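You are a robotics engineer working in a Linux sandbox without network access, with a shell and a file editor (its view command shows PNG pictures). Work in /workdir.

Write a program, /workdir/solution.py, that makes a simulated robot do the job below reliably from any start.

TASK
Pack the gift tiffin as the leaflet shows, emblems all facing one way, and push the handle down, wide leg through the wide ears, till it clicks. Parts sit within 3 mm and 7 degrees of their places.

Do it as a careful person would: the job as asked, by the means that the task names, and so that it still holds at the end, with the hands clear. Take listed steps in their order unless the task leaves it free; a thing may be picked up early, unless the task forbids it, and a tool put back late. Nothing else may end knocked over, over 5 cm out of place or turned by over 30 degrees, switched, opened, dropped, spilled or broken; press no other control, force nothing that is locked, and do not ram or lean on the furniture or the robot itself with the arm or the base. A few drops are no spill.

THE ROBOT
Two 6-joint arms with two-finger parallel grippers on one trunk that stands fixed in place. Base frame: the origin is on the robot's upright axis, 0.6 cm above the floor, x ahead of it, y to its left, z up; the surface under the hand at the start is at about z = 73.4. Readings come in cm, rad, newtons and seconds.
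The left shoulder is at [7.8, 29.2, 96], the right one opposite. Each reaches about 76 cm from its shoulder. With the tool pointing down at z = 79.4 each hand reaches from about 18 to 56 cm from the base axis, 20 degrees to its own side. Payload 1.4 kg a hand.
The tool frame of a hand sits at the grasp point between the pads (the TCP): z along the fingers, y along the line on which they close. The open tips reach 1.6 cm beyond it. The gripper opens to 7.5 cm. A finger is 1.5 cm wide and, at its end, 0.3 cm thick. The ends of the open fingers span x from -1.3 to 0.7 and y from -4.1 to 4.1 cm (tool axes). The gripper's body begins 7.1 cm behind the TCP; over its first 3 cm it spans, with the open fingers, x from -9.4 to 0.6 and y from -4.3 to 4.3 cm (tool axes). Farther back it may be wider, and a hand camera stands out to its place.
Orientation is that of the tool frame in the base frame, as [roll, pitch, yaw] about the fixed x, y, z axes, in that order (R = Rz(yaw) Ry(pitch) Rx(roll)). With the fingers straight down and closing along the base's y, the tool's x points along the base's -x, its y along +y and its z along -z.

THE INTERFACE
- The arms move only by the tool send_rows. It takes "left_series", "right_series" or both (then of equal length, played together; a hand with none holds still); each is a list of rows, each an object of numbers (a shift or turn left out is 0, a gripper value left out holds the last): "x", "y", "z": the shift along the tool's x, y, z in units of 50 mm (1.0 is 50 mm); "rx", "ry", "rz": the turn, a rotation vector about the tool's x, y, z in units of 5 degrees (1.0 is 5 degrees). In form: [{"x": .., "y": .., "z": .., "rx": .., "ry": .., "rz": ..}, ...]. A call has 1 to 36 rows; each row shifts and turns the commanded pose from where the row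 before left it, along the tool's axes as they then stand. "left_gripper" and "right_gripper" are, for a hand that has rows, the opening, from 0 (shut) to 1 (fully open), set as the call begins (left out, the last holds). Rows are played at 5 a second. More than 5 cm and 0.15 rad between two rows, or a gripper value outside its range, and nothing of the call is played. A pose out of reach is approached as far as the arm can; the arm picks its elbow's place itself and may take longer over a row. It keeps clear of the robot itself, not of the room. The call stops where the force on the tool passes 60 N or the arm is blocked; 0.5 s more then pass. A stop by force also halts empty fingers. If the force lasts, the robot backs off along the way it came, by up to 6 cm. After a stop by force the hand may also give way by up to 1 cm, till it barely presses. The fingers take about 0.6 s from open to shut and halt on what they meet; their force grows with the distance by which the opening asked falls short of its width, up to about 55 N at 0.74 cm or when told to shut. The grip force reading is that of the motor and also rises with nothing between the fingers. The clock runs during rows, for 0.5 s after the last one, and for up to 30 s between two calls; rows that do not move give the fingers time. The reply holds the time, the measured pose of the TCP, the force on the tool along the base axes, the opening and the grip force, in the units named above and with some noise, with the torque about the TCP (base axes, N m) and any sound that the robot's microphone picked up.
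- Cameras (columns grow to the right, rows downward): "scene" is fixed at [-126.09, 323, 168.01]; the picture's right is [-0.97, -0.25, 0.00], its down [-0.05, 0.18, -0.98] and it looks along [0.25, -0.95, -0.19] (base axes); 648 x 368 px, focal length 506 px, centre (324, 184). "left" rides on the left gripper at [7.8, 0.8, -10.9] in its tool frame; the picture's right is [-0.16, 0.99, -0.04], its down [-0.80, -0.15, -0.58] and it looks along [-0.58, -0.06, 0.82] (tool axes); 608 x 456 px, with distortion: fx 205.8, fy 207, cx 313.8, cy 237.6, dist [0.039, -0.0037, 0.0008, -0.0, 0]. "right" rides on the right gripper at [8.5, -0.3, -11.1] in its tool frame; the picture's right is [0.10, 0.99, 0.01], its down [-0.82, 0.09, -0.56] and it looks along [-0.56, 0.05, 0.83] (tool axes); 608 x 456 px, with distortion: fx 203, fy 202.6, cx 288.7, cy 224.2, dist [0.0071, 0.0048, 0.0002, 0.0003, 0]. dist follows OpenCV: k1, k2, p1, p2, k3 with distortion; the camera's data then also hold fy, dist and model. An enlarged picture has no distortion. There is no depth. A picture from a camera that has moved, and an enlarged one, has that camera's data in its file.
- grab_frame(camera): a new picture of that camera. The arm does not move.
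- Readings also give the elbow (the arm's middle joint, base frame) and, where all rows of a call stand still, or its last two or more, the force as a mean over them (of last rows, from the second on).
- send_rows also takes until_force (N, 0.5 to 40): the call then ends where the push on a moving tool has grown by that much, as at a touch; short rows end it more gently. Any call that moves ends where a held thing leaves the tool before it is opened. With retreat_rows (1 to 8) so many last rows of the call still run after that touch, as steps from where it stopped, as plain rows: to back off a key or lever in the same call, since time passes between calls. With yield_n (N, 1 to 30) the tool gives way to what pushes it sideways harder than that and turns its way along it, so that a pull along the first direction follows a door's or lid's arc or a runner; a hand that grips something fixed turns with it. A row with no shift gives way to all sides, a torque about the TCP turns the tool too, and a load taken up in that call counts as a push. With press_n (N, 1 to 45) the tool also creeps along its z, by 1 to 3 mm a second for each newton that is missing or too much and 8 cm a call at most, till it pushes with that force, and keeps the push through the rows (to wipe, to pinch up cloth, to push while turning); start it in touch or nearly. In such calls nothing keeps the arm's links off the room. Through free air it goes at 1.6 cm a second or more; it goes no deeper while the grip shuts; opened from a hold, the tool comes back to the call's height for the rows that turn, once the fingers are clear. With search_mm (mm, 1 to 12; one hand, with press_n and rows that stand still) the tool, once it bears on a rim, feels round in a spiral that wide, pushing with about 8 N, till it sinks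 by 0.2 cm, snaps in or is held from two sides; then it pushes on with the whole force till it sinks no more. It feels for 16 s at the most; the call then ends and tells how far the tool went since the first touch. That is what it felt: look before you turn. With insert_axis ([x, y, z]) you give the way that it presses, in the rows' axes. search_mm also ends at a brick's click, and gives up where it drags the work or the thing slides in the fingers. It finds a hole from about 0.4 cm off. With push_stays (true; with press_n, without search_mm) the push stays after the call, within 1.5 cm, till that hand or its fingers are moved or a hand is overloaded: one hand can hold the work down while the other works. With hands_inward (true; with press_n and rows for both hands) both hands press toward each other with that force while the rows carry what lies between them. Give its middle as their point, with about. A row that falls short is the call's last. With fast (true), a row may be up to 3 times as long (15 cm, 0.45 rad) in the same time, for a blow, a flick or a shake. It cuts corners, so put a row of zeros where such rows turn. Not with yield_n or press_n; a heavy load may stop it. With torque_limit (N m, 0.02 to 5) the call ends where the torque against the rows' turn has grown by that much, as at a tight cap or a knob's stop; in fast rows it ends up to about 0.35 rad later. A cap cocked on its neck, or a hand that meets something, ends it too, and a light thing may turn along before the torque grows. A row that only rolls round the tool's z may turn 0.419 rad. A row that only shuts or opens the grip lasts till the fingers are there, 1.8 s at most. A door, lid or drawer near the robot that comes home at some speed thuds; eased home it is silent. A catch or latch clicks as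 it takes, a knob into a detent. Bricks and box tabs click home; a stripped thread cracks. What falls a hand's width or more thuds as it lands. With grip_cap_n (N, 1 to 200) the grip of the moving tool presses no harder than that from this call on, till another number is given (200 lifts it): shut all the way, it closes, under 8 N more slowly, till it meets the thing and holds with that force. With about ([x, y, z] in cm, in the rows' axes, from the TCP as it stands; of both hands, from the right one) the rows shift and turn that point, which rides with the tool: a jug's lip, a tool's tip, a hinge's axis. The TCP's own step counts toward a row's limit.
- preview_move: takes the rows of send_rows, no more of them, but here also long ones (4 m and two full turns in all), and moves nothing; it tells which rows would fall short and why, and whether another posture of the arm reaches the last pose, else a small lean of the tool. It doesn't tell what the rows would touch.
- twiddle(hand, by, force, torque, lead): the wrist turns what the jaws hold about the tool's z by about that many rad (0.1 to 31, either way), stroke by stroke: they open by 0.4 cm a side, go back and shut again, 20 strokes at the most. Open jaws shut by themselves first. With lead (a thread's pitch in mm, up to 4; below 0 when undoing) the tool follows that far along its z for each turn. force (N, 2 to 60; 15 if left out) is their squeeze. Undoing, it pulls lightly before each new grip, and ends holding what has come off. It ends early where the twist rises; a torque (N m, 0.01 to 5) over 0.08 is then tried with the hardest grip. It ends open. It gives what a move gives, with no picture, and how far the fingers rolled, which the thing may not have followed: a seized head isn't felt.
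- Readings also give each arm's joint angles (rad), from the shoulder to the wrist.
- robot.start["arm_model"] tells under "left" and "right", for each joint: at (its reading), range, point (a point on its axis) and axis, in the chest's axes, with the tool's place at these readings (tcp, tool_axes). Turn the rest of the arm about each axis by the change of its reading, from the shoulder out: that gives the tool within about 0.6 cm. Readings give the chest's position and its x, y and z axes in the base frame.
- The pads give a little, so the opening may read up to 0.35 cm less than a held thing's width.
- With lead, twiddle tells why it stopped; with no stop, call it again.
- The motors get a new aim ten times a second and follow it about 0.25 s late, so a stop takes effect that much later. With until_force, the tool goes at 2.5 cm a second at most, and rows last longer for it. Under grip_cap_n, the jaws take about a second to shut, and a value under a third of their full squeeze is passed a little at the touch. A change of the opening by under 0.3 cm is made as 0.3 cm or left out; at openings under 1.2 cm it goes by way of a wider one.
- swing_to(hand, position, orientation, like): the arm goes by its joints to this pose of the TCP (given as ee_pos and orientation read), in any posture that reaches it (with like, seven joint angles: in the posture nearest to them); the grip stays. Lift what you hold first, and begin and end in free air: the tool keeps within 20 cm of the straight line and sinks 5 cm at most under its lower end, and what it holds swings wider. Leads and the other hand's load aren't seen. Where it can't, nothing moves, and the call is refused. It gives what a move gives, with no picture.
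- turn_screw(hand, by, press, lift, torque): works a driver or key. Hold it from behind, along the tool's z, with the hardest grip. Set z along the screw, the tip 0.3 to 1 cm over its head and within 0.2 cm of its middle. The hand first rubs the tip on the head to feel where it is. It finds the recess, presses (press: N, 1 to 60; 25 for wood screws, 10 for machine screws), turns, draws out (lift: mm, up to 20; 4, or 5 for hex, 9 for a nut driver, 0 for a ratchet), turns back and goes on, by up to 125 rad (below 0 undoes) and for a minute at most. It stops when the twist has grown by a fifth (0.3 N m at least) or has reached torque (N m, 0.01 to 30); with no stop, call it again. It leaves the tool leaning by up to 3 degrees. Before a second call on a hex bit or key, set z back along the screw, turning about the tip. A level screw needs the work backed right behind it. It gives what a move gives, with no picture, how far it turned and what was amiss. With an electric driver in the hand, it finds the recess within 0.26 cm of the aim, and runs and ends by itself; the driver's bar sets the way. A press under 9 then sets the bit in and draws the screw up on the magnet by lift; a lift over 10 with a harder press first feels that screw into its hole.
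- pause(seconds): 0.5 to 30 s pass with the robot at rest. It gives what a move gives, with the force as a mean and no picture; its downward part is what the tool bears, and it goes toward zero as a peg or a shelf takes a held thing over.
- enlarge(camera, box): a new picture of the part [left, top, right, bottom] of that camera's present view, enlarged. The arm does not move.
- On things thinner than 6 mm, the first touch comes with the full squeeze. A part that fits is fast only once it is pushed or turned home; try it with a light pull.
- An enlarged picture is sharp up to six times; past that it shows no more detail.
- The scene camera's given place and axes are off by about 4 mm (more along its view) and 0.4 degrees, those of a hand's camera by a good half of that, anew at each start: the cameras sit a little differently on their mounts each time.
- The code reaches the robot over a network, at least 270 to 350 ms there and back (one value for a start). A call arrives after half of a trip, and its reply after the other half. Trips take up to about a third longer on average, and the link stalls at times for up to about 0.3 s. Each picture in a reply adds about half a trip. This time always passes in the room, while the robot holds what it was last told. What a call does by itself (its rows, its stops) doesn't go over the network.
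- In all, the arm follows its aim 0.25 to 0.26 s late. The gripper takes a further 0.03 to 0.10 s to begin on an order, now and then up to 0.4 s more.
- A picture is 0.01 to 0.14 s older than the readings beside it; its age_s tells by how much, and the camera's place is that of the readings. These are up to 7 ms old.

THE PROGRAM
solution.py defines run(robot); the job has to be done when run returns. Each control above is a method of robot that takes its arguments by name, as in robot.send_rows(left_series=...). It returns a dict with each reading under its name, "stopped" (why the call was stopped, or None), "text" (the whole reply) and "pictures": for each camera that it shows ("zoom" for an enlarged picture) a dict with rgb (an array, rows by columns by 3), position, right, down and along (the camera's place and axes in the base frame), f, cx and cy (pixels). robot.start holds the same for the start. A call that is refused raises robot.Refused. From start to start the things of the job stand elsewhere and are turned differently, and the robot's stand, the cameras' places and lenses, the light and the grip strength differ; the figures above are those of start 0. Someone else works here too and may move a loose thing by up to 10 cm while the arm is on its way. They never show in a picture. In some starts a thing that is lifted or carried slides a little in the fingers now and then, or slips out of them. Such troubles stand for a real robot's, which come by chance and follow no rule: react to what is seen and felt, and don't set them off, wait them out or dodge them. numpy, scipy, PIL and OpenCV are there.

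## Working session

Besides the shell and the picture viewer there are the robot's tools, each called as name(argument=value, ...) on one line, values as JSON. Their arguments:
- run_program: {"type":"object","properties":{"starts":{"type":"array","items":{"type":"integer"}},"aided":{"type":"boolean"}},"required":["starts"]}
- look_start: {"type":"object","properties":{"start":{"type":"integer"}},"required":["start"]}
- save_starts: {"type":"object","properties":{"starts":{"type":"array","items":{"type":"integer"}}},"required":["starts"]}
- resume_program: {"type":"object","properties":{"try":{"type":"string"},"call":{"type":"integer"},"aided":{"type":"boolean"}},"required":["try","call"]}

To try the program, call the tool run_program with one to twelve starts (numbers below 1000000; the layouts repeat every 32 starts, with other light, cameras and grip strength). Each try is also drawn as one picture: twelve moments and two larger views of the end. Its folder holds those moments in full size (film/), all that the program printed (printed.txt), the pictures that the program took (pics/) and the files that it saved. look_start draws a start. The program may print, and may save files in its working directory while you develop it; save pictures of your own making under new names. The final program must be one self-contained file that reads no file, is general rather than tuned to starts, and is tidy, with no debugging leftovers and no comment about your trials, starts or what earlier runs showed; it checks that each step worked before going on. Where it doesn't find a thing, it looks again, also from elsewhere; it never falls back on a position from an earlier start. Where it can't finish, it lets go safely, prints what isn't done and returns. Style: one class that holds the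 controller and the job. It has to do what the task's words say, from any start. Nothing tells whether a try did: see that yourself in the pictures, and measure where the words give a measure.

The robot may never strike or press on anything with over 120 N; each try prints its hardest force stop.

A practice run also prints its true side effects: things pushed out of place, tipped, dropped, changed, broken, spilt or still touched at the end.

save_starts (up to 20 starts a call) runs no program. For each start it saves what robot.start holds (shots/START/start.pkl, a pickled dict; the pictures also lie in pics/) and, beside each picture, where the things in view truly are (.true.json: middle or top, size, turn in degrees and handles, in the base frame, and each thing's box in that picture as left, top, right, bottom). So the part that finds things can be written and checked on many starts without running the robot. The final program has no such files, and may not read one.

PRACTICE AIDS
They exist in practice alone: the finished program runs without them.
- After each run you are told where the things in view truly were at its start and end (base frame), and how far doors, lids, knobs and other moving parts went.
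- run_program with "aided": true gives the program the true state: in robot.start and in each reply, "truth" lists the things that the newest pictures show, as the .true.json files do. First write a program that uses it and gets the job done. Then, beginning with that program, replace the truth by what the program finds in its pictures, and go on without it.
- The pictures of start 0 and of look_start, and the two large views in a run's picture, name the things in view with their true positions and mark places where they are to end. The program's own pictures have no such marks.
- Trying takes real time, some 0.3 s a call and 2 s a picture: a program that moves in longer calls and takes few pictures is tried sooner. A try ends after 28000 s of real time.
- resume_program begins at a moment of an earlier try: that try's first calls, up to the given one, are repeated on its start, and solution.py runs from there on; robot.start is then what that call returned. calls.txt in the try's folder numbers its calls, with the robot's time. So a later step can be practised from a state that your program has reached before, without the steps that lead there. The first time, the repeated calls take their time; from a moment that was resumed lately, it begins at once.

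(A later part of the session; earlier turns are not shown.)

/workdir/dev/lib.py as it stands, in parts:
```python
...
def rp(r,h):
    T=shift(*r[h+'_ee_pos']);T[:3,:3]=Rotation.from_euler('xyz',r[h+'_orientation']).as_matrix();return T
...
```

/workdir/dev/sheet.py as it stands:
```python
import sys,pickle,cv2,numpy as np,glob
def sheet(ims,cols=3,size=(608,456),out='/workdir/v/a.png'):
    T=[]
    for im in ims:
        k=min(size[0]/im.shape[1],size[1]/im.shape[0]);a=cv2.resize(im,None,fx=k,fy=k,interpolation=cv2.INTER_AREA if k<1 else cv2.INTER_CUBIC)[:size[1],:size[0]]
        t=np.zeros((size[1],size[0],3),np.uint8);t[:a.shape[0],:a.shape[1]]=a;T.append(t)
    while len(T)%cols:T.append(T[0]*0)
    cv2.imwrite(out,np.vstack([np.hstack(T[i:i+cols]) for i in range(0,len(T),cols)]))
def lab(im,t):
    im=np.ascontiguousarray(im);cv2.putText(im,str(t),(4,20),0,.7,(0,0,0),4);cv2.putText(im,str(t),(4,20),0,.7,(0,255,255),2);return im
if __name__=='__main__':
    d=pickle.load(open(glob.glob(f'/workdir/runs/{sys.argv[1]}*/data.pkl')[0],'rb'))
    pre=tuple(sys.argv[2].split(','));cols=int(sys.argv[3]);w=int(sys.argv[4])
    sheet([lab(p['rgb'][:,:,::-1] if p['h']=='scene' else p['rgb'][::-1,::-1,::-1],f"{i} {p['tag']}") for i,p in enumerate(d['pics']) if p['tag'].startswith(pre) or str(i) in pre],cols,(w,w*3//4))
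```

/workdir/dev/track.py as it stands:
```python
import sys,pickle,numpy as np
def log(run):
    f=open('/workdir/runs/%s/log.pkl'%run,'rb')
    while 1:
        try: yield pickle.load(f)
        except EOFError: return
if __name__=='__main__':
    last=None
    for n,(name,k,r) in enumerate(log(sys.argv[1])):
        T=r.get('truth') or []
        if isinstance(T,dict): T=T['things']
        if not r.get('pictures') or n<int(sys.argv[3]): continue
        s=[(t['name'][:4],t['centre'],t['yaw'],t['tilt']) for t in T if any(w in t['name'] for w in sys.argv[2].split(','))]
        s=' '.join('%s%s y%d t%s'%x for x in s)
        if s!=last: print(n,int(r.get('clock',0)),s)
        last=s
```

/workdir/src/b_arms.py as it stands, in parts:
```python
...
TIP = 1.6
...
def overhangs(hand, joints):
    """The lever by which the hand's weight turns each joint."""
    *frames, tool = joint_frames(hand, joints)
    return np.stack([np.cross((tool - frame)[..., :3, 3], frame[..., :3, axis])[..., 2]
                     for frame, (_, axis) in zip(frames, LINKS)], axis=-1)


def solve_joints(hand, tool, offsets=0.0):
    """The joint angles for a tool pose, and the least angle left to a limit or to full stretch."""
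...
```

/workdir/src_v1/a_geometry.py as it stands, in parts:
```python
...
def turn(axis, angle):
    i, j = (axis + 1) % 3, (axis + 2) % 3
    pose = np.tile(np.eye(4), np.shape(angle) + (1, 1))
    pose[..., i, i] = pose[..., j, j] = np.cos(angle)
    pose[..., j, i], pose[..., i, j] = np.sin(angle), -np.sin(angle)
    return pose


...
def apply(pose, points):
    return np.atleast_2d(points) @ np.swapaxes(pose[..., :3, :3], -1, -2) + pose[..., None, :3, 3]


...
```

```bash
cd /workdir/dev && cat > press2.py <<'E'
from lib import *
from track import log
for run in sys.argv[1:]:
    L=[(k,{a:b for a,b in r.items() if a!='pictures'}) for n,k,r in log(run) if n=='send_rows']
    for i,(k,r) in enumerate(L):
        if 'snap' in r.get('text',''):
            h='left' if 'left_series' in k else 'right';j=i
            while L[j-1][1][h+'_ft_force'][2]>6: j-=1
            T0=rp(L[j-1][1],h);q0=solve_joints(h,T0)[0];R=turn(Z,-q0[0])[:3,:3];print(run,q0,overhangs(h,q0))
            for k,r in L[j:i+2]:
                T=rp(r,h);print((R@(apply(T,[0,0,TIP])-apply(T0,[0,0,TIP]))[0]).round(2),((solve_joints(h,T)[0]-q0)*1000).round(),(R@r[h+'_ft_force']).round(),(R@r[h+'_torque']).round(2),r[h+'_gripper_width'])
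E
python3 press2.py 024_start16 024_start24 026_start24 021_start2 024_start23; python3 track.py 024_start16 deep,handle 320
```

```text
024_start16 [-0.071  0.423 -0.249  1.338  0.008 -0.027] [ 0.    33.017 22.167 -3.003 -0.016 -0.029]
[-0.16 -0.01 -0.47] [ -0.  -6.  27. -19.  -0.  -0.] [6. 0. 9.] [ 0.   -0.03  0.05] 0.47
[-0.1  -0.05 -0.56] [ -2. -11.  37. -31.   1.  -2.] [ 3.  1. 13.] [ 0.09 -0.09  0.04] 0.47
[-0.04 -0.02 -0.62] [ -1. -14.  43. -39.   0.   1.] [ 0.  1. 16.] [ 0.03 -0.09  0.01] 0.47
[ 0.02 -0.06 -0.71] [ -3. -19.  53. -51.   3.  -1.] [ 0.  1. 23.] [ 0.06 -0.19 -0.03] 0.49
[ 0.28  0.07 -0.92] [ -2. -27.  71. -78.   7.   3.] [-2. -0. 26.] [ 0.07 -0.23 -0.03] 0.49
[ 0.34  0.06 -1.16] [ -3. -24.  77. -87.   8.   3.] [-2.  0. 27.] [ 0.09 -0.24  0.02] 0.49
[ 1.47  0.15 -1.48] [   0.  -29.   94. -147.    7.    4.] [-2. -0. 27.] [ 0.18 -0.32  0.02] 0.49
[ 1.46  0.17 -1.54] [   0.  -36.  105. -157.    8.    2.] [-0.  0. 32.] [ 0.07 -0.45  0.03] 0.49
[ 2.94  0.27 -1.76] [  -1.  -27.  103. -212.   15.    3.] [-2. -1. 31.] [ 0.23 -0.52 -0.01] 0.47
[ 0.18 -0.12  1.55] [ -0.   1. -64.  51.  -7.   3.] [-7. -1. -3.] [ 0.04 -0.07 -0.02] 0.47
024_start24 [ 0.601  0.318 -0.105  1.198  0.017  0.037] [ 0.    32.943 24.695 -0.52  -0.433 -0.098]
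[-0.12  0.03 -0.27] [  1.  -9.  23. -18.  -0.   1.] [ 4. -0. 10.] [-0.03 -0.02 -0.07] 0.55
[-0.11 -0.04 -0.33] [ -1. -10.  26. -21.  -0.   1.] [ 4. -0. 15.] [-0.03 -0.01 -0.05] 0.55
[-0.11  0.01 -0.42] [  0. -17.  39. -34.  -1.   2.] [ 1. -0. 19.] [ 0.01 -0.04 -0.03] 0.55
[-0.11  0.02 -0.5 ] [  1. -19.  45. -40.  -1.   3.] [-1.  0. 23.] [-0.02 -0.08 -0.03] 0.55
[-0.22 -0.01 -0.71] [ -0. -27.  63. -53.  -1.   2.] [-1. -0. 26.] [-0.03 -0.06 -0.01] 0.55
[-0.22 -0.05 -0.93] [ -1. -29.  75. -65.  -1.   1.] [-1.  0. 26.] [-0.06 -0.07 -0.07] 0.55
[-0.14 -0.07 -1.03] [ -2. -30.  80. -73.  -1.   2.] [-1. -0. 32.] [-0.07 -0.16 -0.06] 0.55
[ 0.76  0.04 -1.08] [   0.  -31.   84. -113.    2.    1.] [-1.  0. 35.] [-0.05 -0.17 -0.03] 0.55
[ 1.07 -0.01 -1.14] [  -1.  -33.   90. -130.    1.    0.] [-0.  0. 41.] [ 0.02 -0.34 -0.05] 0.55
[-0.04  0.03  1.77] [ -0.  -5. -64.  62.   2.  -0.] [-6.  1. -3.] [-0.01 -0.07 -0.06] 0.55
026_start24 [ 0.603  0.326 -0.116  1.208  0.014  0.037] [ 0.    32.978 24.52  -0.693 -0.39  -0.085]
[-0.08 -0.02 -0.24] [ -1.  -3.  14. -11.   0.  -1.] [ 5.  0. 12.] [ 0.01  0.02 -0.08] 0.55
[-0.04 -0.04 -0.33] [ -2. -14.  32. -30.   2.  -0.] [ 2.  0. 16.] [-0.03  0.03 -0.04] 0.55
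[-0.04 -0.04 -0.41] [ -2. -20.  42. -39.   2.  -0.] [ 2.  1. 20.] [-0.05  0.01 -0.07] 0.55
[-0.1  -0.05 -0.53] [ -4. -21.  49. -44.   5.  -2.] [-1.  0. 25.] [-0.09 -0.06 -0.04] 0.55
[-0.16 -0.01 -0.72] [ -0. -21.  56. -49.   1.  -2.] [-2.  1. 26.] [-0.04 -0.11 -0.03] 0.55
[-0.12 -0.03 -0.96] [ -1. -20.  64. -58.   1.  -1.] [-2.  0. 27.] [ 0.02 -0.08  0.  ] 0.55
[-0.11  0.03 -1.03] [ -0. -22.  70. -65.   3.  -2.] [-1.  0. 34.] [-0.04 -0.11 -0.03] 0.55
[-0.04 -0.02 -1.09] [ -2. -27.  78. -76.   2.  -2.] [-6.  0. 37.] [-0.08 -0.15 -0.05] 0.55
[ 1.29 -0.   -1.16] [  -3.  -32.   90. -138.    5.   -1.] [-1.  1. 40.] [-0.14 -0.22 -0.06] 0.55
[0.17 0.05 1.55] [ -2.   2. -64.  54.   8.  -2.] [-7.  1. -2.] [-0.04 -0.04 -0.04] 0.55
021_start2 [ 0.022  0.18   0.083  1.167 -0.022  0.02 ] [ 0.    28.951 24.228 -0.989  0.281  0.085]
[ 0.01 -0.04 -0.27] [ -2.  -4.  15. -15.   1.  -2.] [ 3.  0. 10.] [ 0.01  0.02 -0.07] 0.58
[ 0.04 -0.   -0.33] [  0. -12.  27. -29.  -0.  -2.] [ 2.  0. 13.] [-0.04 -0.01 -0.03] 0.58
[ 0.07 -0.   -0.38] [  0. -11.  27. -31.  -0.  -2.] [ 1. -0. 21.] [-0.06 -0.07 -0.06] 0.58
[ 0.34 -0.09 -0.51] [ -4. -14.  37. -51.   2.  -2.] [-1.  0. 24.] [-0.02 -0.15 -0.07] 0.59
[ 0.87  0.01 -0.8 ] [ -2. -16.  51. -85.   5.  -3.] [-2. -1. 23.] [ 0.02 -0.14  0.01] 0.59
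[ 0.75  0.1  -1.06] [ -1. -18.  63. -94.   8.  -2.] [-1.  0. 25.] [-0.01 -0.21 -0.02] 0.58
[ 0.29 -0.02  1.88] [ -4.  -6. -68.  56.   6.  -4.] [-5. -0. -3.] [ 0.05 -0.1  -0.03] 0.59
024_start23 [ 0.675  0.352 -0.19   1.168 -0.013  0.111] [ 0.    35.752 26.64   1.492 -0.268 -0.062]
[ 0.09  0.05 -0.18] [  2. -12.  25. -27.  -1.   0.] [ 4.  0. 10.] [-0.04  0.12  0.05] 0.59
[ 0.2   0.04 -0.26] [  2.  -9.  23. -30.  -3.   1.] [-4.  0.  9.] [-0.03  0.11  0.05] 0.59
[ 0.55  0.03 -0.3 ] [  1. -12.  30. -50.  -1.   2.] [ 1. -0. 18.] [-0.05  0.22  0.05] 0.59
[ 0.61  0.02 -0.36] [  2. -22.  48. -69.  -3.   2.] [ 0.  0. 21.] [0.02 0.18 0.02] 0.59
[ 0.64 -0.08 -0.55] [ -1. -20.  53. -75.  -3.   2.] [-1.  0. 23.] [-0.04  0.15 -0.03] 0.59
[ 0.52 -0.06 -0.77] [ -1. -25.  69. -86.  -2.   1.] [-0. -0. 26.] [-0.01  0.16  0.  ] 0.59
[ 0.45 -0.01 -0.97] [  2. -30.  83. -97.  -5.   1.] [-5. -1. 26.] [0.04 0.02 0.07] 0.59
[ 0.26 -0.04  1.73] [ -2.   5. -74.  56.   1.   1.] [-7.  0. -4.] [-0.07 -0.05  0.  ] 0.59
327 0 deep[41.2, 27.1, 77.2] y-33 t0 tiff[41.3, 27.3, 87.3] y-33 t0 hand[48.6, 4.2, 75.4] y-58 t0
```

```bash
cd /workdir && wc -l src/*.py && cat src/a_geometry.py src/b_arms.py
```

```text
  110 src/a_geometry.py
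   74 src/b_arms.py
   38 src/c_shapes.py
   81 src/d_parts.py
  232 src/e_vision.py
   81 src/f_room.py
 1050 src/g_job.py
 1666 total
"""Packs the gift tiffin: three tins, four tubs, the lid and the handle.

The hand cameras find each part by fitting its outline. The same sightings calibrate both arms,
the table's height and the size of the parts. Lengths are in cm, angles in rad, and poses are
4 x 4 matrices, most functions taking stacks of them.
"""
import copy
import itertools
import re
from types import SimpleNamespace as Record

import cv2
import numpy as np
from numpy.linalg import inv, norm
from scipy.ndimage import gaussian_filter1d
from scipy.spatial import ConvexHull
from scipy.spatial.transform import Rotation

X, Y, Z = range(3)
DEG = np.pi / 180


# ---------------------------------------------------------------- Poses

def shift(x=0.0, y=0.0, z=0.0):
    offset = np.stack(np.broadcast_arrays(x, y, z), axis=-1)
    pose = np.tile(np.eye(4), offset.shape[:-1] + (1, 1))
    pose[..., :3, 3] = offset
    return pose


def turn(axis, angle):
    i, j = (axis + 1) % 3, (axis + 2) % 3
    pose = np.tile(np.eye(4), np.shape(angle) + (1, 1))
    pose[..., i, i] = pose[..., j, j] = np.cos(angle)
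    pose[..., j, i], pose[..., i, j] = np.sin(angle), -np.sin(angle)
    return pose


def from_vector(vector):
    """The pose with the position vector[:3] and the rotation vector vector[3:]."""
    pose = shift(*vector[:3])
    pose[:3, :3] = Rotation.from_rotvec(vector[3:]).as_matrix()
    return pose


def difference(a, b):
    """Shift and rotation vector that lead from pose b to pose a, in the outer axes."""
    rotation = Rotation.from_matrix((a @ inv(b))[..., :3, :3]).as_rotvec()
    return np.concatenate([a[..., :3, 3] - b[..., :3, 3], rotation], axis=-1)


def displaced(pose, vector):
    """The pose shifted, and turned about its own origin, by a vector as difference() gives."""
    return shift(*pose[:3, 3]) @ from_vector(vector) @ shift(*-pose[:3, 3]) @ pose


def stretched(pose, factor):
    """The pose that much farther from the origin."""
    pose = np.array(pose)
    pose[..., :3, 3] *= factor
    return pose


def motion_slopes(frames, point):
    """For each frame, how a point moves and turns as the frame shifts along and turns about its axes."""
    return [np.block([[frame[:3, :3], np.cross(frame[:3, :3].T, point - frame[:3, 3]).T],
                      [np.zeros((3, 3)), frame[:3, :3]]]) for frame in frames]


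def least_squares(terms, size):
    """The step that best cancels terms of (columns, slopes, miss, covariance), and their misfit."""
    normal, pull, misfit = np.zeros((size, size)), np.zeros(size), 0.0
    for columns, slopes, miss, covariance in terms:
        weight = inv(covariance)
        normal[np.ix_(columns, columns)] += slopes.T @ weight @ slopes
        pull[columns] -= slopes.T @ weight @ miss
        misfit += miss @ weight @ miss
    return np.linalg.solve(normal, pull), misfit


def apply(pose, points):
    return np.atleast_2d(points) @ np.swapaxes(pose[..., :3, :3], -1, -2) + pose[..., None, :3, 3]


def yaw_of(pose):
    return np.arctan2(pose[..., 1, 0], pose[..., 0, 0])


def lean_of(pose):
    return np.arccos(np.clip(pose[..., 2, 2], -1, 1))


def levelled(pose):
    return shift(*pose[:3, 3]) @ turn(Z, yaw_of(pose))


def bearing(origin, points):
    return np.arctan2(points[..., 1] - origin[1], points[..., 0] - origin[0])


def unit(vector):
    return vector / np.maximum(norm(vector, axis=-1, keepdims=True), 1e-12)


def grid(*axes):
    """All combinations of the given values, as one flat array for each axis."""
    return [values.ravel() for values in np.meshgrid(*axes, indexing="ij")]


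# ---------------------------------------------------------------- Arms

SHOULDERS = {"left": np.array([6.0, 30.0, 96.0]), "right": np.array([6.0, -30.0, 96.0])}
LINKS = [(shift(), Z), (shift(2.0), Y), (shift(z=26.4), Y), (shift(24.5, 0, 6.0), Y),
         (shift(7.4), Z), (shift(), X)]
FLANGE = turn(Y, 90 * DEG) @ shift(4.4, 0, 16.63)
JOINT_LOW = np.array([-2.58, -1.536, -1.536, -1.536, -1.536, -2.059])
JOINT_HIGH = np.array([2.58, 2.059, 1.483, 1.536, 1.536, 2.059])
TIP = 1.6
FULL_OPENING = 7.5


def joint_frames(hand, joints):
    """The frames of the six joints and, last, that of the tool."""
    frames = [shift(*SHOULDERS[hand])]
    for k, (link, axis) in enumerate(LINKS):
        frames.append(frames[-1] @ link @ turn(axis, joints[..., k]))
    return frames[1:] + [frames[-1] @ FLANGE]


def overhangs(hand, joints):
    """The lever by which the hand's weight turns each joint."""
    *frames, tool = joint_frames(hand, joints)
    return np.stack([np.cross((tool - frame)[..., :3, 3], frame[..., :3, axis])[..., 2]
                     for frame, (_, axis) in zip(frames, LINKS)], axis=-1)


def solve_joints(hand, tool, offsets=0.0):
    """The joint angles for a tool pose, and the least angle left to a limit or to full stretch."""
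    wrist = shift(*-SHOULDERS[hand]) @ tool @ inv(FLANGE)
    swing = np.arctan2(wrist[..., 1, 3], wrist[..., 0, 3])
    wrist = turn(Z, -swing) @ wrist
    pitch = np.arctan2(-wrist[..., 2, 0], wrist[..., 0, 0])
    sway = np.arcsin(np.clip(wrist[..., 1, 0], -1, 1))
    roll = np.arctan2(-wrist[..., 1, 2], wrist[..., 1, 1])
    out = wrist[..., 0, 3] - 2.0 - 7.4 * np.cos(pitch)
    up = wrist[..., 2, 3] + 7.4 * np.sin(pitch)
    upper, fore = 26.4, np.hypot(24.5, 6.0)
    bend = np.arccos(np.clip((out**2 + up**2 - upper**2 - fore**2) / (2 * upper * fore), -1, 1))
    lift = np.arctan2(out, up) - np.arctan2(fore * np.sin(bend), upper + fore * np.cos(bend))
    elbow = bend - np.arctan2(24.5, 6.0)
    joints = np.stack([swing, lift, elbow, pitch - lift - elbow, sway, roll], axis=-1) - offsets
    slack = np.minimum(joints - JOINT_LOW, JOINT_HIGH - joints).min(axis=-1)
    return joints, np.minimum(slack, (upper + fore - np.hypot(out, up) - 0.55) / 15)


def pointing(heading, tilt):
    """The tool's orientation with the fingers tilted from straight down toward a heading."""
    return turn(Z, heading) @ turn(Y, np.pi - tilt)


def rows_along(poses):
    steps = difference(inv(poses[:-1]) @ poses[1:], np.eye(4)) / ([5.0] * 3 + [5 * DEG] * 3)
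    return [dict(zip(("x", "y", "z", "rx", "ry", "rz"), map(float, step))) for step in steps]


def straight(hand, start, end, pace=1.0):
    """Tool poses, one for each row, that ease along a line while the wrist's joints move evenly."""
    def at(shares):
        poses = joint_frames(hand, first + np.outer(shares, last - first))[-1]
        points = start[:3, 3] + np.outer(shares, (end - start)[:3, 3])
        poses = turn(Z, bearing(base, points) - bearing(base, poses[:, :3, 3])) @ poses
        poses[:, :3, 3] = points
        return poses

    base = SHOULDERS[hand]
    first, last = solve_joints(hand, np.array([start, end]))[0]
    probes = at(np.linspace(0, 1, 5))
    angle = 4 * norm(difference(probes[1:], probes[:-1])[:, 3:], axis=1).max()
    count = int(max(norm((end - start)[:3, 3]) / 2.4, angle / 0.075) / pace) + 1
    shares = np.arange(1, count + 1) / count
    return at(shares**2 * (3 - 2 * shares))
```

```bash
cd /workdir && cat src/c_shapes.py src/d_parts.py
```

```text
# ---------------------------------------------------------------- Shapes

def lathe(profile, count=48):
    angles = np.arange(count) * 2 * np.pi / count
    return np.array([(r * np.cos(a), r * np.sin(a), z) for r, z in profile for a in angles])


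def block(xs, ys, zs):
    return np.array(list(itertools.product(xs, ys, zs)), float)


def make_shape(solids, rim=None, marks=(), **facts):
    """A union of convex solids, with points along all their edges.

    rim is the radius and height of a dark band round the top of the first solid.
    marks are level polygons, each with the index of the solid on whose top it is drawn.
    """
    planes, edges = [], []
    for index, corners in enumerate(solids):
        hull = ConvexHull(corners)
        normals = hull.equations[:, :3]
        planes.append(np.unique(hull.equations.round(5), axis=0))
        edges += [(*corners[np.delete(hull.simplices[face], k)], normals[[face, other]], index)
                  for (face, k), other in np.ndenumerate(hull.neighbors)
                  if other > face and normals[face] @ normals[other] < 0.99999]
    edges += [(corners[k - 1], corners[k], [[0, 0, 1], [0, 0, -1]], index)
              for corners, index in marks for k in range(len(corners))]
    samples = []
    for a, b, faces, index in edges:
        count = max(1, round(norm(b - a) / 0.25))
        samples += [[*(a + (b - a) * (n + 0.5) / count), *(b - a), *np.ravel(faces), index]
                    for n in range(count)]
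    samples = np.array(samples)
    return Record(solids=solids, planes=planes, rim=rim, points=samples[:, :3],
                  tangents=unit(samples[:, 3:6]), faces=samples[:, 6:12].reshape(-1, 2, 3),
                  solid=samples[:, 12].astype(int), **facts)


def tin_shape(height, foot, ear_bottom, lid=()):
    """A tin with its narrow ear toward +x; its emblem then faces -y."""
    ear_top = height - 0.525
    ears = [(1, 1.07), (-1, 1.46)]
    solids = [lathe([(4.67, foot), (4.67, height - 0.02)]),
              *[block([4.66 * side, 5.88 * side], [-half, half], [ear_bottom, ear_top])
                for side, half in ears],
              lathe([(4.05, 0), (4.27, 0.22), (4.27, foot + 0.1)]), *lid]
    mouths = [(block([4.81 * side, 5.735 * side], [0.14 - half, half - 0.14], [ear_top])[[0, 1, 3, 2]],
               index) for index, (side, half) in enumerate(ears, 1)]
    seams = [(corners[48:96], 4) for corners in lid[:1]]
    paint = lathe([(4.67, z) for z in np.linspace(1.1, height - 0.8, 5)])
    return make_shape(solids, None if lid else (4.52, height - 0.1), mouths + seams, kind="tin", height=height,
                      middle=[0, 0, 0.7 * height], ring=(4.52, height), paint=paint, facing=unit(paint * [1, 1, 0]),
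                      turns=np.arange(-90, 90, 3) * DEG,
                      posts=[(0, 4.7, height), (4.9, 1.7, ear_top), (-4.9, 1.7, ear_top)])


def tub_shape():
    body = lathe([(2.66, 0), (2.745, 2.35), (2.745, 2.95), (2.6, 3.1)])
    return make_shape([body], kind="tub", height=3.1, middle=[0, 0, 2], ring=(2.72, 3.0), turns=None,
                      paint=lathe([(1.9, 3.1), (2.25, 3.1)]), facing=[0, 0, 1],
                      posts=[(0, 2.75, 3.1)])


def lid_shape():
    solids = [lathe([(4.67, 0.67), (4.67, 0.72), (3.0, 1.27), (0.9, 1.62)]),
              lathe([(1.03, 1.94), (1.03, 2.83), (0.69, 3.12)], 24),
              lathe([(4.05, 0), (4.27, 0.22), (4.27, 0.7)])]
    return make_shape(solids, kind="lid", height=3.12, middle=[0, 0, 1], ring=(4.67, 0.7), turns=None,
                      paint=lathe([(2.7, 1.3), (3.7, 1.0)]), facing=[0, 0, 1],
                      posts=[(0, 4.7, 1.3), (0, 1.05, 3.1)])


def handle_shape():
    """The handle standing on its tips, with its narrow leg toward +x."""
    barrel = lathe([(0.66, -4.1), (0.91, -3.7), (1.0, 0), (0.91, 3.7), (0.66, 4.1)], 24)
    solids = [barrel[:, ::-1] + [0, 0, BAR],
              block([-5.42, 5.42], [-0.375, 0.375], [BAR - 0.12, BAR + 0.12])]
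    for side, half in ((1, 0.48), (-1, 0.87)):
        sections = [(0.175, 0), (half, 1.25), (half, 14.2), (0.375, BAR - 0.12)]
        solids.append(np.vstack([block([5.13 * side, 5.42 * side], [-y, y], [z])
                                 for y, z in sections]))
    return make_shape(solids, kind="handle", height=BAR + 1, middle=[0, 0, BAR], ring=(None, BAR), turns=np.zeros(1),
                      paint=block(np.linspace(-3.4, 3.4, 30), [0], [BAR]), facing=[0, 0, 1],
                      posts=[(x, 1.4, BAR + 1) for x in (-4.6, -2.3, 0, 2.3, 4.6)])


def gripper_solids(opening):
    """Both fingers and the gripper's body, in the tool's frame."""
    rings = [block([back, 0.6], [opening / 2, opening / 2 + thick], [z]) for z, back, thick in FINGER]
    pieces = [np.r_[a, b] * [1, side, 1] for a, b in zip(rings, rings[1:]) for side in (1, -1)]
    return pieces + [block([-9.4, 0.6], [-5.2, 5.2], [-7.1, -13])]


BAR = 15.5
STAND_FLOOR, STAND_TOP = 0.95, 4.1
FINGER = [(TIP, -0.53, 0.26), (-1.2, -2.68, 0.77), (-3.4, -4.9, 1.5), (-6.0, -9.4, 2.4),
          (-7.1, -9.4, 2.4)]
DEEP_TIN, FLAT_TIN = tin_shape(7.5, 0.21, 5.135), tin_shape(4.8, 0.52, 3.08)
TUB, LID, HANDLE = tub_shape(), lid_shape(), handle_shape()
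CLOSED_TIN = tin_shape(4.8, 0.52, 3.08, [corners + [0, 0, 4.26] for corners in LID.solids[:2]])
FINGERTIPS = make_shape(gripper_solids(FULL_OPENING)[:2], middle=[0, 0, 0], turns=None)

# Each paint as tint_of() gives it.
GREEN, YELLOW, RED = [-0.30, 0.09, -0.34], [0.13, 0.48, -0.22], [0.48, -0.07, -0.34]
BROWN, BLUE, PINK = [0.33, 0.08, -0.40], [-0.42, -0.61, -0.32], [0.30, -0.23, 0.0]
TEAL, WOOD = [-0.48, 0.03, -0.22], [0.29, 0.25, -0.22]

# The leaflet's steps: each part, its paint, and how high it sits in the frame of the tin before it.
STEPS = [("deep tin", DEEP_TIN, GREEN, 0.0),
         ("first choco tub", TUB, BROWN, 0.44),
         ("second choco tub", TUB, BROWN, 3.54),
         ("yellow tin", FLAT_TIN, YELLOW, 6.96),
         ("cheese tub", TUB, BLUE, 0.75),
         ("red tin", FLAT_TIN, RED, 4.26),
         ("jam tub", TUB, PINK, 0.75),
         ("lid", LID, TEAL, 4.26),
         ("handle", HANDLE, WOOD, -5.61)]
```

```bash
cd /workdir && cat src/e_vision.py src/f_room.py
```

```text
# ---------------------------------------------------------------- Pictures

# How far from an outline edges are sought, in cm, round after round.
SPREADS = (0.2, 0.14, 0.1, 0.07, 0.05, 0.04, 0.04)


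def make_view(picture):
    """A picture as brightness and two colour differences.

    `clear` marks what is not known to be covered, and `unsure` what may be covered all the same.
    """
    rgb = np.asarray(picture["rgb"], np.float32)
    red, green, blue = cv2.split(np.sqrt(rgb / max(float(np.percentile(rgb, 80)), 40.0) + 0.03))
    image = cv2.merge([(red + green + blue) / 3, red - green, (red + green) / 2 - blue])
    return Record(rgb=rgb, image=cv2.GaussianBlur(image, (0, 0), 0.8), focal=picture["f"],
                  centre=np.array([picture["cx"], picture["cy"]]) - 0.5,
                  clear=np.pad(np.ones(np.subtract(rgb.shape[:2], 8), np.uint8), 4),
                  unsure=np.zeros(rgb.shape[:2], np.uint8))


def camera_of(picture):
    axes = Rotation.from_matrix(np.c_[picture["right"], picture["down"], picture["along"]])
    return from_vector([*picture["position"], *axes.as_rotvec()])


def project(view, points):
    return points[..., :2] / np.maximum(points[..., 2:], 0.5) * view.focal + view.centre


def pixels_at(image, pixels):
    column, row = np.moveaxis(np.rint(pixels).astype(int), -1, 0)
    return image[row.clip(0, image.shape[0] - 1), column.clip(0, image.shape[1] - 1)]


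def area_of(view, solids, margin):
    """The pixels that convex solids, given in the camera's frame, cover with a margin in cm."""
    area = np.zeros_like(view.clear)
    for corners in solids:
        if (corners[:, 2] > 1).any():
            hull = cv2.convexHull(project(view, corners).astype(np.int32))
            width = int(2 * abs(margin) * view.focal / max(corners[:, 2].mean(), 8)) + 1
            cv2.fillConvexPoly(area, hull, 1)
            cv2.polylines(area, [hull], True, int(margin > 0), width)
    return area


def hidden_by(planes, points, eye):
    near = points @ planes[:, :3].T + planes[:, 3] - 0.04
    far = planes[:, :3] @ eye + planes[:, 3] - 0.04
    share = near / np.where(near == far, 1e-9, near - far)
    enter = np.where(near > 0, np.where(far > 0, 2, share), 0).max(axis=1)
    leave = np.where((near <= 0) & (far > 0), share, 1).min(axis=1)
    return enter < leave


def outline(view, shape, pose, above):
    """The edges that a shape shows above a height of its own, and where they lie in the view."""
    eye = inv(pose)[:3, 3]
    facing = np.einsum("nij,nj->ni", shape.faces, unit(eye - shape.points))
    contour = facing.prod(axis=1) < 0
    crease = (facing.min(axis=1) > 0.15) & (shape.faces.prod(axis=1).sum(axis=1) < 0.3)
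    below = shape.rim[1] - 0.3 if shape.rim else np.inf
    heights = shape.points[:, 2]
    keep = np.flatnonzero((contour | crease) & (heights > above) & (heights < below))
    for index, planes in enumerate(shape.planes):
        others = keep[shape.solid[keep] != index]
        keep = np.setdiff1d(keep, others[hidden_by(planes, shape.points[others], eye)])
    points, tangents, solid = shape.points[keep], shape.tangents[keep], shape.solid[keep]
    weight = np.where(contour[keep], 1.0, 0.5)
    if shape.rim:
        ring = lathe([shape.rim], 96)
        along = unit(np.cross([0, 0, 1], ring))
        across = unit(np.cross(along, eye - ring))
        across *= np.c_[0.095 * norm(across[:, :2], axis=1) + 0.08 * abs(across[:, 2])]
        points = np.r_[points, ring + across, ring - across]
        tangents = np.r_[tangents, along, -along]
        solid, weight = np.r_[solid, [-1] * 192], np.r_[weight, [1.0] * 192]
    seen = apply(pose, points)
    pixels = project(view, seen)
    along = unit(project(view, apply(pose, points + 0.01 * tangents)) - pixels)
    return Record(points=points, seen=seen, pixels=pixels, along=along, solid=solid,
                  across=along[:, ::-1] * [-1, 1], dark=solid < 0,
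                  weight=weight * norm(np.cross(tangents, unit(eye - points)), axis=1))


def edge_field(image):
    """For each pixel, the doubled direction of its edge and the direction of rising brightness."""
    image = cv2.GaussianBlur(image, (0, 0), 0.7)
    gx, gy = cv2.Sobel(image, -1, 1, 0) / 8, cv2.Sobel(image, -1, 0, 1) / 8
    xx, yy, xy = (gx * gx).sum(axis=2), (gy * gy).sum(axis=2), (gx * gy).sum(axis=2)
    energy = xx + yy + 0.02**2
    return np.dstack([(xx - yy) / energy, 2 * xy / energy,
                      gx[..., 0] / np.sqrt(energy), gy[..., 0] / np.sqrt(energy)])


def edge_pattern(across, dark):
    """What edge_field() holds on an edge with the given normal, or on the side of a dark band."""
    x, y = across.T
    return np.where(np.c_[dark], np.c_[0 * across, across], np.c_[x*x - y*y, 2*x*y, 0 * across])


def slide_outline(view, shape, poses, reach, above):
    """Each pose slid across the view to where its outline fits best; the best ones first."""
    depths = apply(poses, shape.middle)[:, 0, 2]
    cell = max(1.0, 0.11 * view.focal / depths.mean())
    small = [cv2.resize(image, None, fx=1 / cell, fy=1 / cell, interpolation=cv2.INTER_AREA)
             for image in (view.image, view.clear)]
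    span = int(reach * view.focal / depths.mean() / cell) + 1
    field = np.pad(edge_field(small[0]) * small[1][..., None], [[2 * span], [2 * span], [0]])
    found = []
    for pose, depth in zip(poses, depths):
        edges = outline(view, shape, pose, above)
        cells = np.rint((edges.pixels + 0.5) / cell - 0.5).astype(int) + span
        pattern = np.float32(edge_pattern(edges.across, edges.dark) * np.c_[edges.weight])
        inside = ((cells >= 0) & (cells < np.add(small[1].shape[::-1], 2 * span))).all(axis=1)
        score = np.zeros((2 * span + 1, 2 * span + 1), np.float32)
        for (x, y), wanted in zip(cells[inside], pattern[inside]):
            score += field[y:y + 2 * span + 1, x:x + 2 * span + 1] @ wanted
        offset = np.subtract(cv2.minMaxLoc(score)[3], span) * cell * depth / view.focal
        found.append((score.max() / edges.weight.sum(), shift(*offset) @ pose))
    return [pose for _, pose in sorted(found, key=lambda entry: -entry[0])]


def nearest_edges(view, edges, spread):
    """For each point of an outline, the pixels across it to a picture edge, and how sure it is."""
    steps = np.arange(-int(2.5 * spread) - 4, int(2.5 * spread) + 5.0)
    line = edges.pixels[:, None] + edges.across[:, None] * steps[:, None]
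    profile = np.mean([cv2.remap(view.image, np.float32(line + side * edges.along[:, None]), None,
                                 cv2.INTER_LINEAR, borderMode=cv2.BORDER_REPLICATE)
                       for side in (-3, -1.5, 0, 1.5, 3)], axis=0)
    slope = gaussian_filter1d(profile, 1.0, axis=1, order=1, mode="nearest")
    size = norm(slope, axis=2)
    before, here, after = size[:, :-2], size[:, 1:-1], size[:, 2:]
    peak = (here > before) & (here >= after) & (here > 0.006)
    peak &= ~np.c_[edges.dark] | (slope[:, 1:-1, 0] > 0)
    merit = peak * here / (here + 0.03) * np.exp(-0.5 * (steps[1:-1] / spread)**2)
    best = np.arange(len(merit)), merit.argmax(axis=1)
    before, here, after, peak = before[best], here[best], after[best], peak[best]
    fraction = 0.5 * (before - after) / np.minimum(before - 2 * here + after, -1e-9)
    return steps[1:-1][best[1]] + peak * fraction, peak * here / (here + 0.015)


def snap_outline(view, shape, pose, above, doubt, spreads=SPREADS):
    """Draws an outline onto the picture's edges; doubt is how far it may turn about each axis."""
    first = pose
    for spread in spreads:
        edges = outline(view, shape, pose, above)
        zoom = view.focal / np.maximum(edges.seen[:, 2], 3)
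        width = max(1.5, spread * zoom.mean())
        offset, sure = nearest_edges(view, edges, width)
        shown = edges.weight * pixels_at(view.clear, edges.pixels)
        rays = (edges.pixels - view.centre) / view.focal
        normals = np.c_[edges.across, -(edges.across * rays).sum(axis=1)]
        miss = offset / zoom / norm(normals, axis=1).clip(1)
        normals = unit(normals) @ pose[:3, :3]
        slopes = np.c_[normals, np.cross(edges.points, normals)]
        spring = np.r_[[0.02] * 3, (2.5 * spread / np.array(doubt))**2]
        back, step = difference(inv(pose) @ first, np.eye(4)), np.zeros(6)
        for _ in range(5):
            weight = sure * shown / (1 + ((miss - slopes @ step) * 2 * zoom / width)**2)**2
            information = slopes.T @ (slopes * weight[:, None])
            step = np.linalg.solve(information + np.diag(spring),
                                   slopes.T @ (weight * miss) + spring * back)
        pose = pose @ from_vector(step)
    close = np.exp(-((miss - slopes @ step) / np.maximum(0.06, 1.4 / zoom))**4)
    met = shown * close * (sure > 0)
    shown = np.where(pixels_at(view.unsure, edges.pixels), met, shown)
    return Record(pose=pose, information=information / 0.12**2, merit=(met - 0.45 * shown).sum(),
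                  support=met.sum() / max(shown.sum(), 1), shown=shown.sum() / edges.weight.sum())


def fit_shape(view, shape, guesses, reach, lean, above, halves=(0,)):
    """The best fit of a shape within reach of any guessed pose, leaning about that far from it.

    A shape with a wide and a narrow end is also tried turned, near each of the given angles; the
    result's `rival` is then the worst of those fits. With no angle, the fit is only a rough one.
    """
    def nearer(pose, distances):
        return shift(*np.outer(unit(apply(pose, shape.middle)[0]), distances)) @ pose

    def best(poses):
        doubt = lean, lean, 0.001 if shape.turns is None else 0.1
        return max((snap_outline(view, shape, pose, above, doubt) for pose in poses),
                   key=lambda fit: fit.merit)

    stride = 0.015 * norm(apply(guesses[0], shape.middle))
    count = int(np.clip(reach / stride / 2, 1, 3))
    distances = 2 * stride * np.arange(-count, count + 1)
    poses = np.concatenate([nearer(pose, distances) for pose in guesses])
    pose = slide_outline(view, shape, poses, reach, above)[0]
    poses = slide_outline(view, shape, nearer(pose, stride * np.arange(-2, 3)), 0.5, above)
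    if not halves:
        return best(poses[:1])
    fit = best([best([*poses[:3], guesses[0]]).pose])
    if shape.turns is not None:
        poses = slide_outline(view, shape, fit.pose @ turn(Z, shape.turns), 0, above)[:3]
        fits = sorted((best(np.array([fit.pose, *poses]) @ turn(Z, half)) for half in halves),
                      key=lambda fit: fit.merit)
        return Record(**vars(fits[-1]), rival=fits[0])
    return fit


def paint_of(view, shape, pose):
    """The median colour of a shape's painted surface, or None where too little of it shows."""
    pixels = project(view, apply(pose, shape.paint))
    facing = (unit(inv(pose)[:3, 3] - shape.paint) * shape.facing).sum(axis=1)
    shown = (facing > max(0.1, 0.6 * facing.max())) & (pixels_at(view.clear, pixels) > 0)
    return np.median(pixels_at(view.rgb, pixels[shown]), axis=0) if shown.sum() > 7 else None


def tint_of(rgb, table):
    """Red over green, green over blue and half the brightness, as logarithms against the table."""
    logs = np.log((rgb + 5) / (table + 5))
    return logs @ np.array([[1, 0, 1 / 6], [-1, 1, 1 / 6], [0, -1, 1 / 6]])


def likeness(tint, paint):
    """From 0 to 1, how well a tint agrees with a paint that may be paler or deeper."""
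    share = tint[..., :2] @ paint[:2] / norm(paint[:2])**2
    off = norm(tint - share.clip(0.5, 1.6)[..., None] * paint, axis=-1)
    return (4 * share - 0.8).clip(0, 1) * np.exp(-0.5 * (off / 0.25)**2)


def ring_scores(image, clear, radius):
    """For each pixel, the share of a circle round it that has edges along it."""
    y, x = np.mgrid[-int(radius) - 4:int(radius) + 5, -int(radius) - 4:int(radius) + 5]
    band = np.exp(-0.5 * (np.hypot(x, y) - radius)**2 / 1.1**2)
    field, twice = edge_field(image) * clear[..., None], 2 * np.arctan2(y, x)
    return sum(cv2.filter2D(field[..., k], -1, band * wave(twice) / band.sum())
               for k, wave in enumerate((np.cos, np.sin)))


# ---------------------------------------------------------------- Room to move

BEAM_MIDDLE, BEAM_HALF = np.array([4.0, 0.0, 82.0]), np.array([12.5, 42.5, 3.5])
AROUND_BEAM = BEAM_MIDDLE + (BEAM_HALF + 1.5) * block([-1, 1], np.linspace(-1, 1, 30), [-1, 1])
BLOCKED = 100.0
WRIST_YIELD = np.array([0, 0, 0, 1e-3, 1e-3, 1e-3])
CARRY = 6.0
PARKING = {"left": 50 * DEG, "right": -40 * DEG}

# Hand, heading, tilt and roll in degrees; the first six show the whole table.
LOOKOUTS = [("left", -15, -5, -35), ("left", -30, 15, -35), ("left", 30, -5, 0), ("left", 45, 15, 0),
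            ("right", 45, 15, 35), ("right", 0, 25, -70), ("right", 15, 25, 35), ("right", 15, 0, 0),
            ("left", -45, 35, -35), ("left", -10, 28, 0), ("left", 15, 5, -35), ("left", 30, -5, 35),
            ("left", 60, 15, 70)]


def hand_balls(opening, camera):
    """Balls that cover the hand and its camera: x, y, z and radius in the tool's frame."""
    fingers = [(x, side * (opening + thick) / 2, z, thick / 2) for z, back, thick in FINGER[:4]
               for x in np.linspace(back + thick / 2, 0.6 - thick / 2, int(2 - back / 2.5))
               for side in (1, -1)]
    body = [(x, y, -9.0, 2.8) for x in (-7.3, -1.7) for y in (-3.3, 3.3)]
    wrist = [(-4.4, 0, -13, 3.4), (-4.4, 0, -18, 4.0), (-4.4, 0, -24, 4.5)]
    return np.array(fingers + body + wrist + [(3, 0, -13, 1.0), (*apply(camera, [0, 0, -2])[0], 2.2)])


def clearance(room, balls, poses):
    """For each pose, the least gap between the balls that ride on it and the room.

    The room holds upright posts (x, y, radius, top), a floor, the robot's beam, and a fence round
    the parts that slopes outward like the leaflet behind it.
    """
    points, radii = apply(poses, balls[:, :3]).astype(np.float32), balls[:, 3]
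    x, y, z = np.moveaxis(points, -1, 0)
    beyond = (points[..., :2] @ room.fence[:, :2].T + room.fence[:, 2]).max(axis=-1)
    gaps = np.minimum(z - room.floor, 7.5 + 0.5 * (z - room.table) - beyond)
    gaps = np.minimum(gaps, norm((abs(points - BEAM_MIDDLE) - BEAM_HALF).clip(0), axis=-1))
    for post_x, post_y, radius, top in room.posts:
        aside, over = np.hypot(x - post_x, y - post_y) - radius, z - top
        gaps = np.minimum(gaps, np.hypot(aside.clip(0), over.clip(0)) + np.maximum(aside, over).clip(None, 0))
    return (gaps - radii).min(axis=-1)


def grasps_of(shape, scale, depth, tilts):
    """Tool poses in a part's frame, as [way to hold it, turn about a round part], and their costs."""
    def pinch(tilt, contact):
        ahead = contact * np.tan(tilt - 20 * DEG)
        rise = 0.6 * abs(np.sin(tilt)) - 0.2
        return shift(ahead, 0, shape.height * scale - depth + rise) @ pointing(0, tilt) @ shift(z=-TIP)

    tilts = np.array(tilts) * DEG
    if shape.kind == "handle":
        tilt, side, half, pitch = grid(tilts, [1, -1], [0, np.pi], np.radians([-12, 0, 12, 22, 30]))
        poses = (shift(z=BAR * scale) @ turn(X, side * tilt) @ pointing(half, pitch)
                 @ shift(0.3, 0, depth - TIP))
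        return poses[:, None], ((tilt - 50 * DEG) / (15 * DEG))**2 + (pitch / (8 * DEG))**2
    if shape.kind == "tin":
        angle, half, side, tilt = grid([0, 44, 60, 75, 90, 105, 120, 136], [0, 180], [1, -1], tilts)
        wall = turn(Z, (angle + half) * DEG) @ shift(np.where(angle == 0, 5.1, 4.48) * scale)
        poses = wall @ turn(Z, side * 90 * DEG) @ pinch(tilt, depth)
        near_ear = np.where(angle == 0, 1.5, ((angle - 90) / 45)**4)
        return poses[:, None], ((tilt - 18 * DEG) / (20 * DEG))**2 + near_ear
    poses = turn(Z, np.arange(24) * 15 * DEG) @ pinch(tilts, depth / 2)[:, None]
    return poses, ((tilts - 20 * DEG) / (15 * DEG))**2


def swung(hold, degrees):
    """A held part's poses in the tool's frame, swung about the line between the fingertips."""
    return shift(z=1) @ turn(Y, np.radians(degrees)) @ shift(z=-1) @ hold


def finger_stop(tool, opening, tin, scale):
    """How far above a pose, given in a tin's frame, the fingers' backs come to the tin's rim."""
    z, back, thick = np.transpose(FINGER[::-1])
    along = np.arange(-6, TIP, 0.05)
    edges = [np.c_[x, side * (opening / 2 + np.interp(along, z, thick)), along]
             for x in (np.full_like(along, 0.6), np.interp(along, z, back)) for side in (1, -1)]
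    points = apply(tool, np.vstack(edges))
    return tin.height * scale - points[norm(points[:, :2], axis=1) > 4.42 * scale - 0.28, 2].min()
```

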